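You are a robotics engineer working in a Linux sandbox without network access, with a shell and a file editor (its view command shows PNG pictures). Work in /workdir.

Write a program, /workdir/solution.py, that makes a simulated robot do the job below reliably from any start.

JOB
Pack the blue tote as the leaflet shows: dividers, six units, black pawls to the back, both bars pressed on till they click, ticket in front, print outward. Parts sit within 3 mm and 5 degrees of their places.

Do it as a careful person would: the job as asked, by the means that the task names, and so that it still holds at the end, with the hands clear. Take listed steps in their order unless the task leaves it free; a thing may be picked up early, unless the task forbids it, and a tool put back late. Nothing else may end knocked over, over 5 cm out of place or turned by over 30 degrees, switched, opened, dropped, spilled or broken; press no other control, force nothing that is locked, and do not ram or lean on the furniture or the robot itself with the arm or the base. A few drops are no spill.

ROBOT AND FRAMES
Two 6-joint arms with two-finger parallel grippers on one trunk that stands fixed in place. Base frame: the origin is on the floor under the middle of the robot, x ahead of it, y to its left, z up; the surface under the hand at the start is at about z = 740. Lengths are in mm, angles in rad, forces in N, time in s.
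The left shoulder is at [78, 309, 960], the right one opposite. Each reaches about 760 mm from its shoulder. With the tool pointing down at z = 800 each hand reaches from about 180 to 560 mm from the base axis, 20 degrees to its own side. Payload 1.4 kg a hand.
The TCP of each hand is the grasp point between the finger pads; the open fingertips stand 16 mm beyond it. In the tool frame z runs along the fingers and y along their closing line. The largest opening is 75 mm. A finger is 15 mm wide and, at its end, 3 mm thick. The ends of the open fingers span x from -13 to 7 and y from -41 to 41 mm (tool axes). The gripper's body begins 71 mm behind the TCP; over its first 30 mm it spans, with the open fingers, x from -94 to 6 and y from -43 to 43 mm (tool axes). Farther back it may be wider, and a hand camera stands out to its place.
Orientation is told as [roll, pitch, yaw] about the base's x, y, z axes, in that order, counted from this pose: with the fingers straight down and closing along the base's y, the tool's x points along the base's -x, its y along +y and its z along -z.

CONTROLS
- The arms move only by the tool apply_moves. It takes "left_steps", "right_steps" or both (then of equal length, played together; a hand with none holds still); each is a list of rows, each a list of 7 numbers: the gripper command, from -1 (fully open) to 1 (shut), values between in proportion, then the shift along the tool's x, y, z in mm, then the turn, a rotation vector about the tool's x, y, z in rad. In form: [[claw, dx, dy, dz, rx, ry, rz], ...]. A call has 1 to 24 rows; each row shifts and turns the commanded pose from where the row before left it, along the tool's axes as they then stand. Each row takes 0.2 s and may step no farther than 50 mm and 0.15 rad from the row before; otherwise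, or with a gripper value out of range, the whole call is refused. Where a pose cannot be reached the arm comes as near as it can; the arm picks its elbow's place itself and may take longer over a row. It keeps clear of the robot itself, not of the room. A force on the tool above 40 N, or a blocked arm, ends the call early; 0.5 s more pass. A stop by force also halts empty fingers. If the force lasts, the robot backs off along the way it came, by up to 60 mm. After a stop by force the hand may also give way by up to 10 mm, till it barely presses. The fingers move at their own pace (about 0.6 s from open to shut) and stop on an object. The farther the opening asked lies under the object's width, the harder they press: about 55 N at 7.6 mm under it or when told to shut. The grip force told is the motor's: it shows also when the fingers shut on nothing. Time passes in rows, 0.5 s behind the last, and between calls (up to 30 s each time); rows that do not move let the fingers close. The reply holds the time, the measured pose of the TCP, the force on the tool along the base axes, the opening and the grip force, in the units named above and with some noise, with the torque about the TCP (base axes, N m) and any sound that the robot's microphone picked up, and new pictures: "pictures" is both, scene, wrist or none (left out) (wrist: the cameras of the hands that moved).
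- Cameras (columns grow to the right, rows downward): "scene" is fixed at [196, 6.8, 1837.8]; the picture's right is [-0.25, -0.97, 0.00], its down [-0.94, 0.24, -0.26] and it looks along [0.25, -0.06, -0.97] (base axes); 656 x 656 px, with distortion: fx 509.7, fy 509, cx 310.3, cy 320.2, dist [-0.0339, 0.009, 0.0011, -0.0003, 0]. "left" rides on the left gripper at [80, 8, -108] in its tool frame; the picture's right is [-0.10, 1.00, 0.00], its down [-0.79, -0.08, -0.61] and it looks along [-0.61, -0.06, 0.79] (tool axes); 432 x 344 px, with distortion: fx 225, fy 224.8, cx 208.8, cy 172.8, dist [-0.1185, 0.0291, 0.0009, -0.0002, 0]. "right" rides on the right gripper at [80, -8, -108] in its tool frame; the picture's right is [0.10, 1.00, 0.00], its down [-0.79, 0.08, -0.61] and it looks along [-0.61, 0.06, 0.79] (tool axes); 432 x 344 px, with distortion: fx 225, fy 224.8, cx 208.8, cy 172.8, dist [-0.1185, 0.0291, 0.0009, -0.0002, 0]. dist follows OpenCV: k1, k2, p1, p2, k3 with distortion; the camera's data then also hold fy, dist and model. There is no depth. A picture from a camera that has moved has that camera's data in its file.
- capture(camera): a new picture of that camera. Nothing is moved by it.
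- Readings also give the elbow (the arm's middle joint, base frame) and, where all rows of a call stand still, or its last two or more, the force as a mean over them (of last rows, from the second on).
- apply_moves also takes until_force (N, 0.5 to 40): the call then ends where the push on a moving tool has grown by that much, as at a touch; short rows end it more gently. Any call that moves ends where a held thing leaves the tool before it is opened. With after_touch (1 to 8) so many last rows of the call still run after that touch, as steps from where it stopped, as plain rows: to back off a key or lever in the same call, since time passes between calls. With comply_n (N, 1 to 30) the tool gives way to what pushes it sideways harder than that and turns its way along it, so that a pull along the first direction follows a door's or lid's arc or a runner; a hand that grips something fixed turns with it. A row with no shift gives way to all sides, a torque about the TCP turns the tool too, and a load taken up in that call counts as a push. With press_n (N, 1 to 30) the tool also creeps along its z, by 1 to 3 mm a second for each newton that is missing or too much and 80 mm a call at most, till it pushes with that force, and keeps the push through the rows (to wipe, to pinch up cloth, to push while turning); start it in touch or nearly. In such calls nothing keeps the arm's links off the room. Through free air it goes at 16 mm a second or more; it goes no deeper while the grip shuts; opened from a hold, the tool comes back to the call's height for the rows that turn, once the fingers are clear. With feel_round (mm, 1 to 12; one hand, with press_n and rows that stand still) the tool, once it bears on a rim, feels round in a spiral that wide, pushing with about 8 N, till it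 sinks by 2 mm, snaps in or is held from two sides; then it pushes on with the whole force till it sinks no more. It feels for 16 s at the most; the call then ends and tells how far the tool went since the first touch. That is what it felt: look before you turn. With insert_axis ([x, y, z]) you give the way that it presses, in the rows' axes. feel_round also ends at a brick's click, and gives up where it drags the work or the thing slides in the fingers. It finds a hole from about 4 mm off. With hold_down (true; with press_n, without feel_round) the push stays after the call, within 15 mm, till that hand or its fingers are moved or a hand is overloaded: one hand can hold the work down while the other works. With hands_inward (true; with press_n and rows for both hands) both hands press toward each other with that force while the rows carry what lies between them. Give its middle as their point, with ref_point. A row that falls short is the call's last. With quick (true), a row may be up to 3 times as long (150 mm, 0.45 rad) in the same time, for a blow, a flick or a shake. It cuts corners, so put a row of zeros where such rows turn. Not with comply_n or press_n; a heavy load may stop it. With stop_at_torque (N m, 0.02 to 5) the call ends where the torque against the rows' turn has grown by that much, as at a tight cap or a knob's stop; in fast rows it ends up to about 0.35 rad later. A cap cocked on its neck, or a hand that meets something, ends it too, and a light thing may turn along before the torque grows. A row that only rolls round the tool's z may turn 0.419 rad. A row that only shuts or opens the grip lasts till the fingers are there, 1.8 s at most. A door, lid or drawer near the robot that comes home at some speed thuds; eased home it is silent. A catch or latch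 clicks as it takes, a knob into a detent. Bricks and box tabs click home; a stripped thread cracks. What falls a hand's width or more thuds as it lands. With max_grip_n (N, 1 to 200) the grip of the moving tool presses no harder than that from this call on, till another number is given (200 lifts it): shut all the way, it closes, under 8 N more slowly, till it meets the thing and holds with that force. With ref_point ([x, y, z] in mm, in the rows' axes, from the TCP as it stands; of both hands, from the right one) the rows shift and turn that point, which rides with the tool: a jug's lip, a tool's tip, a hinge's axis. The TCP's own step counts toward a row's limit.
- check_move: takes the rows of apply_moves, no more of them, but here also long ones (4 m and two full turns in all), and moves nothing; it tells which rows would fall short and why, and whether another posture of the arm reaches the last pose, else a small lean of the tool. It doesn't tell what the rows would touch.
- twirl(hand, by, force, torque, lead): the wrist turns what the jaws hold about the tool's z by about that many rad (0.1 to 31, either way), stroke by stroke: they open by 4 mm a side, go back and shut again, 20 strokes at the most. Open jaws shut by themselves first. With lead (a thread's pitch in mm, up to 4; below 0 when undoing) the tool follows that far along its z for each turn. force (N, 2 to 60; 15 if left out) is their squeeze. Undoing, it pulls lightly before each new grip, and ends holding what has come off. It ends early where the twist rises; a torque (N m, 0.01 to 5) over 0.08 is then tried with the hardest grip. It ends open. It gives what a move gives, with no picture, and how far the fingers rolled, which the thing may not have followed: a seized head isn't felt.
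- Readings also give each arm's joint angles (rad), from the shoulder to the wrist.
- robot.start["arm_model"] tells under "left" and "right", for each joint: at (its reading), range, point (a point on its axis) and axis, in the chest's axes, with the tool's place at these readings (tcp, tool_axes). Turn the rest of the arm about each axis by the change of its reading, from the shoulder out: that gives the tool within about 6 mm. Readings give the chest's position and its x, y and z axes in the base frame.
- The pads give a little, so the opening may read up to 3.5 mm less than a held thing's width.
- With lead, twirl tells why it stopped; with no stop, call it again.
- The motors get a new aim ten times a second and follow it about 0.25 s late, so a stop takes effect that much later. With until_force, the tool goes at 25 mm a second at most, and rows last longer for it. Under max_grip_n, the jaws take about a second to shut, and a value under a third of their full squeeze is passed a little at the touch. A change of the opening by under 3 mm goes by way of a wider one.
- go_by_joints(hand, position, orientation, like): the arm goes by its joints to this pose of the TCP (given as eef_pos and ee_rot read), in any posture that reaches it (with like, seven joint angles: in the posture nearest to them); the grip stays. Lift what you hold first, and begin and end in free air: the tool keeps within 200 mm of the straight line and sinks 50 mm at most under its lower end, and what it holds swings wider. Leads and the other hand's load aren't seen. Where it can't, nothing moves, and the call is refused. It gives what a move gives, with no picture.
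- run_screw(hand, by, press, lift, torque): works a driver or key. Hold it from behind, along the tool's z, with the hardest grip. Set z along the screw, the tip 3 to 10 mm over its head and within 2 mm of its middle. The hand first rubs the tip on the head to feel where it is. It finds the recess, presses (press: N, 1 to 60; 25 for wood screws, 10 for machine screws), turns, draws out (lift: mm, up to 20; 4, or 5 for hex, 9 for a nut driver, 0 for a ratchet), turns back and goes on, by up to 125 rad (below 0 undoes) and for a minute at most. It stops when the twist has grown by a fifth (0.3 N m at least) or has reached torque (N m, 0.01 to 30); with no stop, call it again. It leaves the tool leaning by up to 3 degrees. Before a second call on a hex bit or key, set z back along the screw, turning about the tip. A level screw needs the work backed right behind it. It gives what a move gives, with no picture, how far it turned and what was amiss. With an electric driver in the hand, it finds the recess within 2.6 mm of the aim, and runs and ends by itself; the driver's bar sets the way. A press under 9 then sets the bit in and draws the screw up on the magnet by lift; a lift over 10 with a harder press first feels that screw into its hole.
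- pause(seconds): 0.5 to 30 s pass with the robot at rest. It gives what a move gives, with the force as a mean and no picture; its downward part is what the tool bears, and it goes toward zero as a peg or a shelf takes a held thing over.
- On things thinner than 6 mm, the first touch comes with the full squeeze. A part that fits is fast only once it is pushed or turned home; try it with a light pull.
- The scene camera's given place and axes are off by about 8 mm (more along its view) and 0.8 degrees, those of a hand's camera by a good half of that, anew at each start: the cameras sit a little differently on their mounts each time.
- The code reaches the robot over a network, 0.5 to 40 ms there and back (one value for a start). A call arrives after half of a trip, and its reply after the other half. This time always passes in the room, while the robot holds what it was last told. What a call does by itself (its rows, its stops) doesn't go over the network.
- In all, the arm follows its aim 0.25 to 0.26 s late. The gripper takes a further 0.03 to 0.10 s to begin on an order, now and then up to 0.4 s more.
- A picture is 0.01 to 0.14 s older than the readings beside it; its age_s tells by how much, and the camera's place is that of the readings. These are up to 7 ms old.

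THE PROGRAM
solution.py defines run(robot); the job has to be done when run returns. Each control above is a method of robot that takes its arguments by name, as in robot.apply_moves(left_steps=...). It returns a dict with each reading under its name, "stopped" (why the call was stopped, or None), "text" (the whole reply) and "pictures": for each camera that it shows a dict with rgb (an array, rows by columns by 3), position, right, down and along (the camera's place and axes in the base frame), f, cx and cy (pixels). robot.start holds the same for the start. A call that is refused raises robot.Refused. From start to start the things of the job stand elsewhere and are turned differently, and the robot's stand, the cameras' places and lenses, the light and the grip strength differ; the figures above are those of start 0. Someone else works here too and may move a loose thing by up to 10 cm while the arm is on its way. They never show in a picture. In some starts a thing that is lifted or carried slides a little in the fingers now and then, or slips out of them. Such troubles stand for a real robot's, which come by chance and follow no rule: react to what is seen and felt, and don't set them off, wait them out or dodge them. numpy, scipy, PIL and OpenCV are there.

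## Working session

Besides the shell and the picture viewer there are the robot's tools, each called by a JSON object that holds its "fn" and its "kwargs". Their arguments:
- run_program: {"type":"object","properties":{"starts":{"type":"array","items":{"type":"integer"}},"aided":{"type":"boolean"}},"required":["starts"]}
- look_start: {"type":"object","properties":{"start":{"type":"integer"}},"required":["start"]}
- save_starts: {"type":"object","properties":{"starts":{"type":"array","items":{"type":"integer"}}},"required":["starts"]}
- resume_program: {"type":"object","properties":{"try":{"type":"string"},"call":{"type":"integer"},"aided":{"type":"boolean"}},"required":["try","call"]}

Start 0 reads:
clock: 0.0
left_eef_pos: [281.1, 431.2, 966.3]
left_ee_rot: [-0.009, 0.016, 0.014]
left_ft_force: [0.4, 1.1, -0.3]
left_moment: [0.01, -0.03, 0.02]
left_gripper_width: 74.9
left_finger_force: 0.0
left_joint angles: [-0.461, 0.108, 0.0, 1.768, 1.283, 1.571, -0.447]
left_elbow: [104.7, 323.4, 1222.8]
right_eef_pos: [240.1, -485.7, 963.2]
right_ee_rot: [0.009, 0.004, -0.016]
right_ft_force: [1.0, -0.9, 0.7]
right_moment: [0.0, 0.02, 0.0]
right_gripper_width: 75.3
right_finger_force: 0.0
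right_joint angles: [-0.698, 0.084, 0.0, 1.805, 1.26, 1.566, -0.681]
right_elbow: [91.6, -325.7, 1221.1]
chest position: [-0.1, 0.1, 960.1]
chest axes: [[1.0, 0.0004, 0.0], [-0.0004, 1.0, 0.0], [0.0, 0.0, 1.0]]
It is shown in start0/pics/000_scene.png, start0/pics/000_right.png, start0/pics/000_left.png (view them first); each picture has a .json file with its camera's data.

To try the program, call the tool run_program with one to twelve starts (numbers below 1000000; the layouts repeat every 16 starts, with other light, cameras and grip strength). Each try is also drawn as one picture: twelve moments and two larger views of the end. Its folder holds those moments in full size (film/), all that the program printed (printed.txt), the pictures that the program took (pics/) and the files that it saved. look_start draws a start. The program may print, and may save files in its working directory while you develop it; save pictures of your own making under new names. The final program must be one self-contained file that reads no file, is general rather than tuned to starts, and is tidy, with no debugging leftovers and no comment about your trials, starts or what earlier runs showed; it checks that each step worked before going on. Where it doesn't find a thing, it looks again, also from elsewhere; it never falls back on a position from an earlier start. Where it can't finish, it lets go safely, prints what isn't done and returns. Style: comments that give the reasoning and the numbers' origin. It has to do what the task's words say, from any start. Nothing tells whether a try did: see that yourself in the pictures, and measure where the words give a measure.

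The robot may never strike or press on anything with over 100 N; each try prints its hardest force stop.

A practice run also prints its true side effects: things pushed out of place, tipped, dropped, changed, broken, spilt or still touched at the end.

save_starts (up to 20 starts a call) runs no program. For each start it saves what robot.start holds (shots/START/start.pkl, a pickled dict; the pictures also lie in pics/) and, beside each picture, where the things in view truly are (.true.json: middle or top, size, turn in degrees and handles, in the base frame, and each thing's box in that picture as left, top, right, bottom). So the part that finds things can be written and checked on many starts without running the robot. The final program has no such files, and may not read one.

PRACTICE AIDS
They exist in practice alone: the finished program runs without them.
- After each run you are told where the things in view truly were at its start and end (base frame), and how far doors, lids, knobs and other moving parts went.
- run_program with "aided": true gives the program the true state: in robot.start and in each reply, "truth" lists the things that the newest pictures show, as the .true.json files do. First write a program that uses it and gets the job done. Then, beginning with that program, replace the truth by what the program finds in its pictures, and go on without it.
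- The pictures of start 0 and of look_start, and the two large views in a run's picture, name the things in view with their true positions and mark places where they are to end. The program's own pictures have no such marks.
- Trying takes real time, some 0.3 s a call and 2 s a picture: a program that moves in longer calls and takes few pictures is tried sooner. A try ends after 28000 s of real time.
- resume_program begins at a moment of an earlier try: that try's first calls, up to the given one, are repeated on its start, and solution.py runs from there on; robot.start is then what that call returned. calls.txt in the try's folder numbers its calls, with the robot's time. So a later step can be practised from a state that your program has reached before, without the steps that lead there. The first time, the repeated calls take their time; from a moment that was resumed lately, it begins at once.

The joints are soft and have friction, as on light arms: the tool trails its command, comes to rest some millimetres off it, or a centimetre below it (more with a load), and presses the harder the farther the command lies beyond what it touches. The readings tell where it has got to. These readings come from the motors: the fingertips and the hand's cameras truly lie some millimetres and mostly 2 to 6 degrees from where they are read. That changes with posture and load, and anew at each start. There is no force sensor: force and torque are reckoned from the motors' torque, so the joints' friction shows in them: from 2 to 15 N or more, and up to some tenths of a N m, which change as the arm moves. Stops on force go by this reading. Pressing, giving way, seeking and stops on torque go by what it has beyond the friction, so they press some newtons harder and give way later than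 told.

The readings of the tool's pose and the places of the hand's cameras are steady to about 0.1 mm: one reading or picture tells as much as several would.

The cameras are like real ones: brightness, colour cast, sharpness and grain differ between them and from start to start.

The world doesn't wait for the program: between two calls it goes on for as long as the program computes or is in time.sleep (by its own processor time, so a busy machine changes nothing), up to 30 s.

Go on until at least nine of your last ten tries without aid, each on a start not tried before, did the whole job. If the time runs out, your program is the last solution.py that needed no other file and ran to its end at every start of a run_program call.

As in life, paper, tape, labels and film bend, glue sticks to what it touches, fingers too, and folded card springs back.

```bash
cd /workdir; ls -laR . | head -50; cat start0/pics/*.json; nproc; free -g; python3 -c "import numpy, scipy, cv2, PIL; print(numpy.__version__, scipy.__version__, cv2.__version__, PIL.__version__)"
```

```text
.:
total 16
drwxr-xr-x  4 agent agent 4096 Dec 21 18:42 .
drwxr-xr-x 22 root  root  4096 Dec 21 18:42 ..
drwxr-xr-x  2 agent agent 4096 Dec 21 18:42 pics
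drwxr-xr-x  3 agent agent 4096 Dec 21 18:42 start0

./pics:
total 8
drwxr-xr-x 2 agent agent 4096 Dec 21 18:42 .
drwxr-xr-x 4 agent agent 4096 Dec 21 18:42 ..

./start0:
total 12
drwxr-xr-x 3 agent agent 4096 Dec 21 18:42 .
drwxr-xr-x 4 agent agent 4096 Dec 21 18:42 ..
drwxr-xr-x 2 agent agent 4096 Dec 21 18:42 pics

./start0/pics:
total 952
drwxr-xr-x 2 agent agent   4096 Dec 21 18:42 .
drwxr-xr-x 3 agent agent   4096 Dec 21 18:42 ..
-rw-r--r-- 1 agent agent    277 Jan  1  1970 000_left.json
-rw-r--r-- 1 agent agent 197068 Jan  1  1970 000_left.png
-rw-r--r-- 1 agent agent    276 Jan  1  1970 000_right.json
-rw-r--r-- 1 agent agent 190717 Jan  1  1970 000_right.png
-rw-r--r-- 1 agent agent    270 Jan  1  1970 000_scene.json
-rw-r--r-- 1 agent agent 560672 Jan  1  1970 000_scene.png
{"position": [203.4, 439.4, 1075.3], "right": [0.0832, 0.9965, -0.0089], "down": [0.7976, -0.0612, 0.6001], "along": [0.5975, -0.0571, -0.7999], "f": 225.0, "cx": 208.8, "cy": 172.8, "fy": 224.8, "dist": [-0.1185, 0.0291, 0.0009, -0.0002, 0], "model": "radial", "age_s": 0.025}{"position": [159.9, -493.4, 1071.2], "right": [-0.0812, 0.9967, 0.0093], "down": [0.7903, 0.0587, 0.6099], "along": [0.6073, 0.0568, -0.7924], "f": 225.0, "cx": 208.8, "cy": 172.8, "fy": 224.8, "dist": [-0.1185, 0.0291, 0.0009, -0.0002, 0], "model": "radial", "age_s": 0.045}{"position": [196.0, 6.8, 1837.8], "right": [-0.2514, -0.9679, 0.0], "down": [-0.935, 0.2429, -0.2583], "along": [0.25, -0.0649, -0.9661], "f": 509.7, "cx": 310.3, "cy": 320.2, "fy": 509.0, "dist": [-0.0339, 0.009, 0.0011, -0.0003, 0], "model": "radial", "age_s": 0.045}2
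               total        used        free      shared  buff/cache   available
Mem:               3           0           3           0           0           3
Swap:              0           0           0
2.3.5 1.16.1 4.12.0 12.3.0
```

View /workdir/start0/pics/000_scene.png

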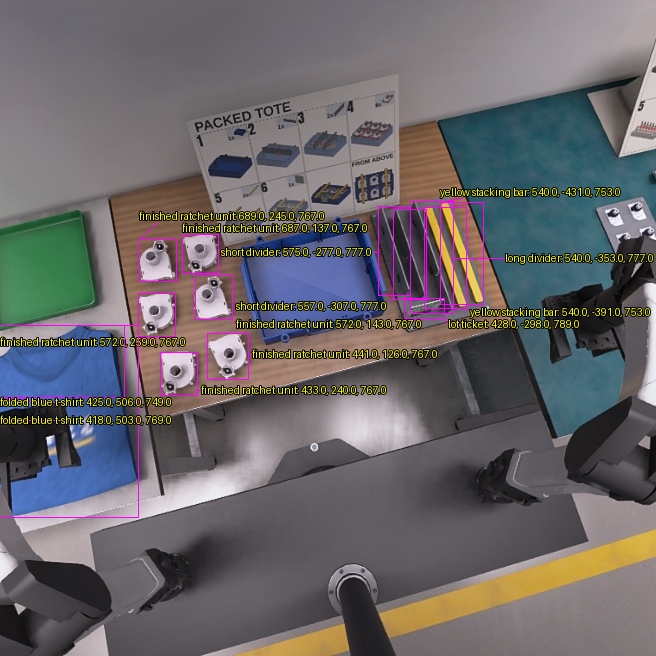

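View /workdir/start0/pics/000_right.png

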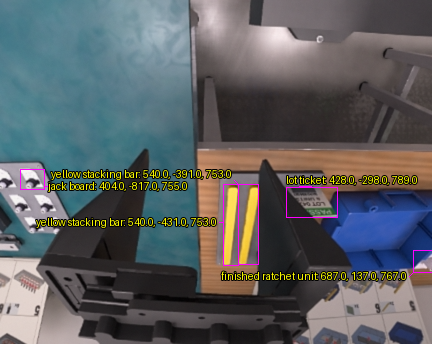

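View /workdir/start0/pics/000_left.png

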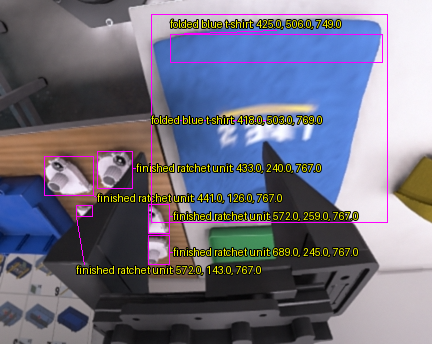

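{"fn": "save_starts", "kwargs": {"starts": [0,1,2,3,4,5,6,7,8,9,10,11,12,13,14,15]}}

```text
shots/0: start.pkl, pics/000_scene.true.json, pics/000_right.true.json, pics/000_left.true.json
shots/1: start.pkl, pics/000_scene.true.json, pics/000_right.true.json, pics/000_left.true.json
shots/2: start.pkl, pics/000_scene.true.json, pics/000_right.true.json, pics/000_left.true.json
shots/3: start.pkl, pics/000_scene.true.json, pics/000_right.true.json, pics/000_left.true.json
shots/4: start.pkl, pics/000_scene.true.json, pics/000_right.true.json, pics/000_left.true.json
shots/5: start.pkl, pics/000_scene.true.json, pics/000_right.true.json, pics/000_left.true.json
shots/6: start.pkl, pics/000_scene.true.json, pics/000_right.true.json, pics/000_left.true.json
shots/7: start.pkl, pics/000_scene.true.json, pics/000_right.true.json, pics/000_left.true.json
shots/8: start.pkl, pics/000_scene.true.json, pics/000_right.true.json, pics/000_left.true.json
shots/9: start.pkl, pics/000_scene.true.json, pics/000_right.true.json, pics/000_left.true.json
shots/10: start.pkl, pics/000_scene.true.json, pics/000_right.true.json, pics/000_left.true.json
shots/11: start.pkl, pics/000_scene.true.json, pics/000_right.true.json, pics/000_left.true.json
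shots/12: start.pkl, pics/000_scene.true.json, pics/000_right.true.json, pics/000_left.true.json
shots/13: start.pkl, pics/000_scene.true.json, pics/000_right.true.json, pics/000_left.true.json
shots/14: start.pkl, pics/000_scene.true.json, pics/000_right.true.json, pics/000_left.true.json
shots/15: start.pkl, pics/000_scene.true.json, pics/000_right.true.json, pics/000_left.true.json
```

```bash
cd /workdir; ls shots/0 shots/0/pics; python3 -c "
import json,pickle
d=json.load(open('shots/0/pics/000_scene.true.json'))
print(json.dumps(d)[:6000])
s=pickle.load(open('shots/0/start.pkl','rb'))
for k,v in s.items():
    if k!='pictures': print(k, v)
for k,v in s['pictures'].items(): print(k, {a:(b if a!='rgb' else b.shape) for a,b in v.items()})
"
```

```text
shots/0:
pics
start.pkl

shots/0/pics:
000_left.json
000_left.png
000_left.true.json
000_right.json
000_right.png
000_right.true.json
000_scene.json
000_scene.png
000_scene.true.json
{"time_s": 0.0, "things": [{"name": "long divider", "centre": [540.0, -353.0, 777.0], "size": [262.0, 3.0, 50.0], "yaw": 0.0, "tilt": 0, "foot_top_z": [752.0, 802.0], "box": [410, 201, 453, 313]}, {"name": "short divider", "centre": [575.0, -277.0, 777.0], "size": [205.0, 3.0, 50.0], "yaw": 0.0, "tilt": 0, "foot_top_z": [752.0, 802.0], "box": [378, 206, 410, 295]}, {"name": "short divider", "centre": [557.0, -307.0, 777.0], "size": [205.0, 3.0, 50.0], "yaw": 0.0, "tilt": 0, "foot_top_z": [752.0, 802.0], "box": [393, 209, 426, 299]}, {"name": "finished ratchet unit", "centre": [441.0, 126.0, 767.0], "size": [90.0, 76.0, 54.0], "yaw": 11.0, "tilt": 0, "foot_top_z": [740.0, 794.0], "box": [207, 333, 248, 379]}, {"name": "finished ratchet unit", "centre": [433.0, 240.0, 767.0], "size": [90.0, 76.0, 54.0], "yaw": -7.0, "tilt": 0, "foot_top_z":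 [740.0, 794.0], "box": [160, 352, 197, 395]}, {"name": "finished ratchet unit", "centre": [572.0, 143.0, 767.0], "size": [90.0, 76.0, 54.0], "yaw": -178.0, "tilt": 0, "foot_top_z": [740.0, 794.0], "box": [195, 275, 232, 319]}, {"name": "finished ratchet unit", "centre": [572.0, 259.0, 767.0], "size": [90.0, 76.0, 54.0], "yaw": 0.0, "tilt": 0, "foot_top_z": [740.0, 794.0], "box": [138, 293, 175, 336]}, {"name": "finished ratchet unit", "centre": [687.0, 137.0, 767.0], "size": [90.0, 76.0, 54.0], "yaw": 0.0, "tilt": 0, "foot_top_z": [740.0, 794.0], "box": [182, 234, 218, 273]}, {"name": "finished ratchet unit", "centre": [689.0, 245.0, 767.0], "size": [90.0, 76.0, 54.0], "yaw": 180.0, "tilt": 0, "foot_top_z": [740.0, 794.0], "box": [139, 239, 176, 281]}, {"name": "lot ticket", "centre": [428.0, -298.0, 789.0], "size": [74.0, 2.0, 74.0], "yaw": -90.0, "tilt": 0, "foot_top_z": [752.0, 826.0], "box": [404, 298, 444, 318]}, {"name": "yellow stacking bar", "centre": [540.0, -391.0, 753.0], "size": [18.0, 248.0, 22.0], "yaw": -90.0, "tilt": 0, "foot_top_z": [742.0, 764.0], "box": [424, 207, 466, 308]}, {"name": "yellow stacking bar", "centre": [540.0, -431.0, 753.0], "size": [18.0, 248.0, 22.0], "yaw": -90.0, "tilt": 0, "foot_top_z": [742.0, 764.0], "box": [440, 202, 483, 304]}, {"name": "folded blue t-shirt", "centre": [418.0, 503.0, 769.0], "size": [286.0, 372.0, 20.0], "yaw": -89.0, "tilt": 0, "foot_top_z": [756.0, 781.0], "box": [-17, 325, 138, 517]}, {"name": "folded blue t-shirt", "centre": [425.0, 506.0, 749.0], "size": [286.0, 372.0, 20.0], "yaw": -91.0, "tilt": 0, "foot_top_z": [736.0, 762.0], "box": [-10, 325, 124, 397]}, {"name": "jack board", "centre": [404.0, -817.0, 755.0], "size": [30.0, 44.0, 19.0], "yaw": -90.0, "tilt": 0, "foot_top_z": [746.0, 765.0]}]}
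stopped None
text clock: 0.0
left_eef_pos: [281.1, 431.2, 966.3]
left_ee_rot: [-0.009, 0.016, 0.014]
left_ft_force: [0.4, 1.1, -0.3]
left_moment: [0.01, -0.03, 0.02]
left_gripper_width: 74.9
left_finger_force: 0.0
left_joint angles: [-0.461, 0.108, 0.0, 1.768, 1.283, 1.571, -0.447]
left_elbow: [104.7, 323.4, 1222.8]
right_eef_pos: [240.1, -485.7, 963.2]
right_ee_rot: [0.009, 0.004, -0.016]
right_ft_force: [1.0, -0.9, 0.7]
right_moment: [0.0, 0.02, 0.0]
right_gripper_width: 75.3
right_finger_force: 0.0
right_joint angles: [-0.698, 0.084, 0.0, 1.805, 1.26, 1.566, -0.681]
right_elbow: [91.6, -325.7, 1221.1]
chest position: [-0.1, 0.1, 960.1]
chest axes: [[1.0, 0.0004, 0.0], [-0.0004, 1.0, 0.0], [0.0, 0.0, 1.0]]
clock 0.0
left_eef_pos [281.1, 431.2, 966.3]
left_ee_rot [-0.009, 0.016, 0.014]
left_ft_force [0.4, 1.1, -0.3]
left_moment [0.01, -0.03, 0.02]
left_gripper_width 74.9
left_finger_force 0.0
left_joint angles [-0.461, 0.108, 0.0, 1.768, 1.283, 1.571, -0.447]
left_elbow [104.7, 323.4, 1222.8]
right_eef_pos [240.1, -485.7, 963.2]
right_ee_rot [0.009, 0.004, -0.016]
right_ft_force [1.0, -0.9, 0.7]
right_moment [0.0, 0.02, 0.0]
right_gripper_width 75.3
right_finger_force 0.0
right_joint angles [-0.698, 0.084, 0.0, 1.805, 1.26, 1.566, -0.681]
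right_elbow [91.6, -325.7, 1221.1]
chest position [-0.1, 0.1, 960.1]
chest axes [[1.0, 0.0004, 0.0], [-0.0004, 1.0, 0.0], [0.0, 0.0, 1.0]]
arm_model {'left': {'at': [-0.46077, 0.10856, 0.0, 1.76802, 1.28229, 1.57045, -0.44698], 'range': [[-2.58309, 3.01942], [-1.53589, 2.05949], [0.0, 0.0], [0.03491, 3.05433], [-1.53589, 1.53589], [0.03491, 3.10669], [-2.05949, 2.05949]], 'point': [[60.0, 300.0, -40.9], [77.9, 308.9, 0.0], [77.9, 308.9, 0.0], [103.6, 321.6, 262.4], [329.0, 433.5, 245.9], [363.2, 450.5, 171.2], [327.3, 432.7, 136.6]], 'axis': [[0.0, 0.0, -1.0], [-0.4446, 0.8957, 0.0], [0.0, 0.0, 0.0], [-0.4446, 0.8957, 0.0], [-0.4446, 0.8957, 0.0], [0.8956, 0.4445, -0.0173], [0.0153, 0.0081, 0.9999]], 'slides': [False, False, False, False, False, False, False], 'tcp': [281.3, 431.0, 6.3], 'tool_axes': [[-0.9998, -0.0137, 0.0155], [-0.0138, 0.9999, -0.0079], [-0.0153, -0.0081, -0.9999]]}, 'right': {'at': [-0.69743, 0.08325, 0.0, 1.80554, 1.26083, 1.56608, -0.68068], 'range': [[-2.58309, 3.01942], [-1.53589, 2.05949], [0.0, 0.0], [0.03491, 3.05433], [-1.53589, 1.53589], [0.03491, 3.10669], [-2.05949, 2.05949]], 'point': [[60.0, -300.0, -40.9], [75.3, -312.8, 0.0], [75.3, -312.8, 0.0], [92.2, -326.9, 263.1], [284.9, -488.5, 243.5], [314.7, -513.5, 169.1], [284.3, -487.8, 134.2]], 'axis': [[0.0, 0.0, 1.0], [0.6423, 0.7665, 0.0], [0.0, 0.0, 0.0], [0.6423, 0.7665, 0.0], [0.6423, 0.7665, 0.0], [-0.7664, 0.6423, 0.008], [-0.0031, 0.0087, -1.0]], 'slides': [False, False, False, False, False, False, False], 'tcp': [239.9, -485.9, 3.3], 'tool_axes': [[-0.9999, 0.0169, 0.0033], [0.0169, 0.9998, 0.0087], [-0.0031, 0.0087, -1.0]]}}
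scene {'position': array([ 196. ,    6.8, 1837.8]), 'right': array([-0.2514, -0.9679,  0.    ]), 'down': array([-0.935 ,  0.2429, -0.2583]), 'along': array([ 0.25  , -0.0649, -0.9661]), 'f': 509.7, 'cx': 310.3, 'cy': 320.2, 'fy': 509.0, 'dist': array([-0.0339,  0.009 ,  0.0011, -0.0003,  0.    ]), 'model': 'radial', 'age_s': 0.045, 'rgb': (656, 656, 3)}
right {'position': array([ 159.9, -493.4, 1071.2]), 'right': array([-0.0812,  0.9967,  0.0093]), 'down': array([0.7903, 0.0587, 0.6099]), 'along': array([ 0.6073,  0.0568, -0.7924]), 'f': 225.0, 'cx': 208.8, 'cy': 172.8, 'fy': 224.8, 'dist': array([-0.1185,  0.0291,  0.0009, -0.0002,  0.    ]), 'model': 'radial', 'age_s': 0.045, 'rgb': (344, 432, 3)}
left {'position': array([ 203.4,  439.4, 1075.3]), 'right': array([ 0.0832,  0.9965, -0.0089]), 'down': array([ 0.7976, -0.0612,  0.6001]), 'along': array([ 0.5975, -0.0571, -0.7999]), 'f': 225.0, 'cx': 208.8, 'cy': 172.8, 'fy': 224.8, 'dist': array([-0.1185,  0.0291,  0.0009, -0.0002,  0.    ]), 'model': 'radial', 'age_s': 0.025, 'rgb': (344, 432, 3)}
```

```bash
cd /workdir; mkdir -p v; python3 -c "
from PIL import Image
im=Image.open('shots/0/pics/000_scene.png')
im.crop((120,60,520,420)).resize((1400,1260),Image.LANCZOS).save('v/a.png')
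"
```

```text
(no output)
```

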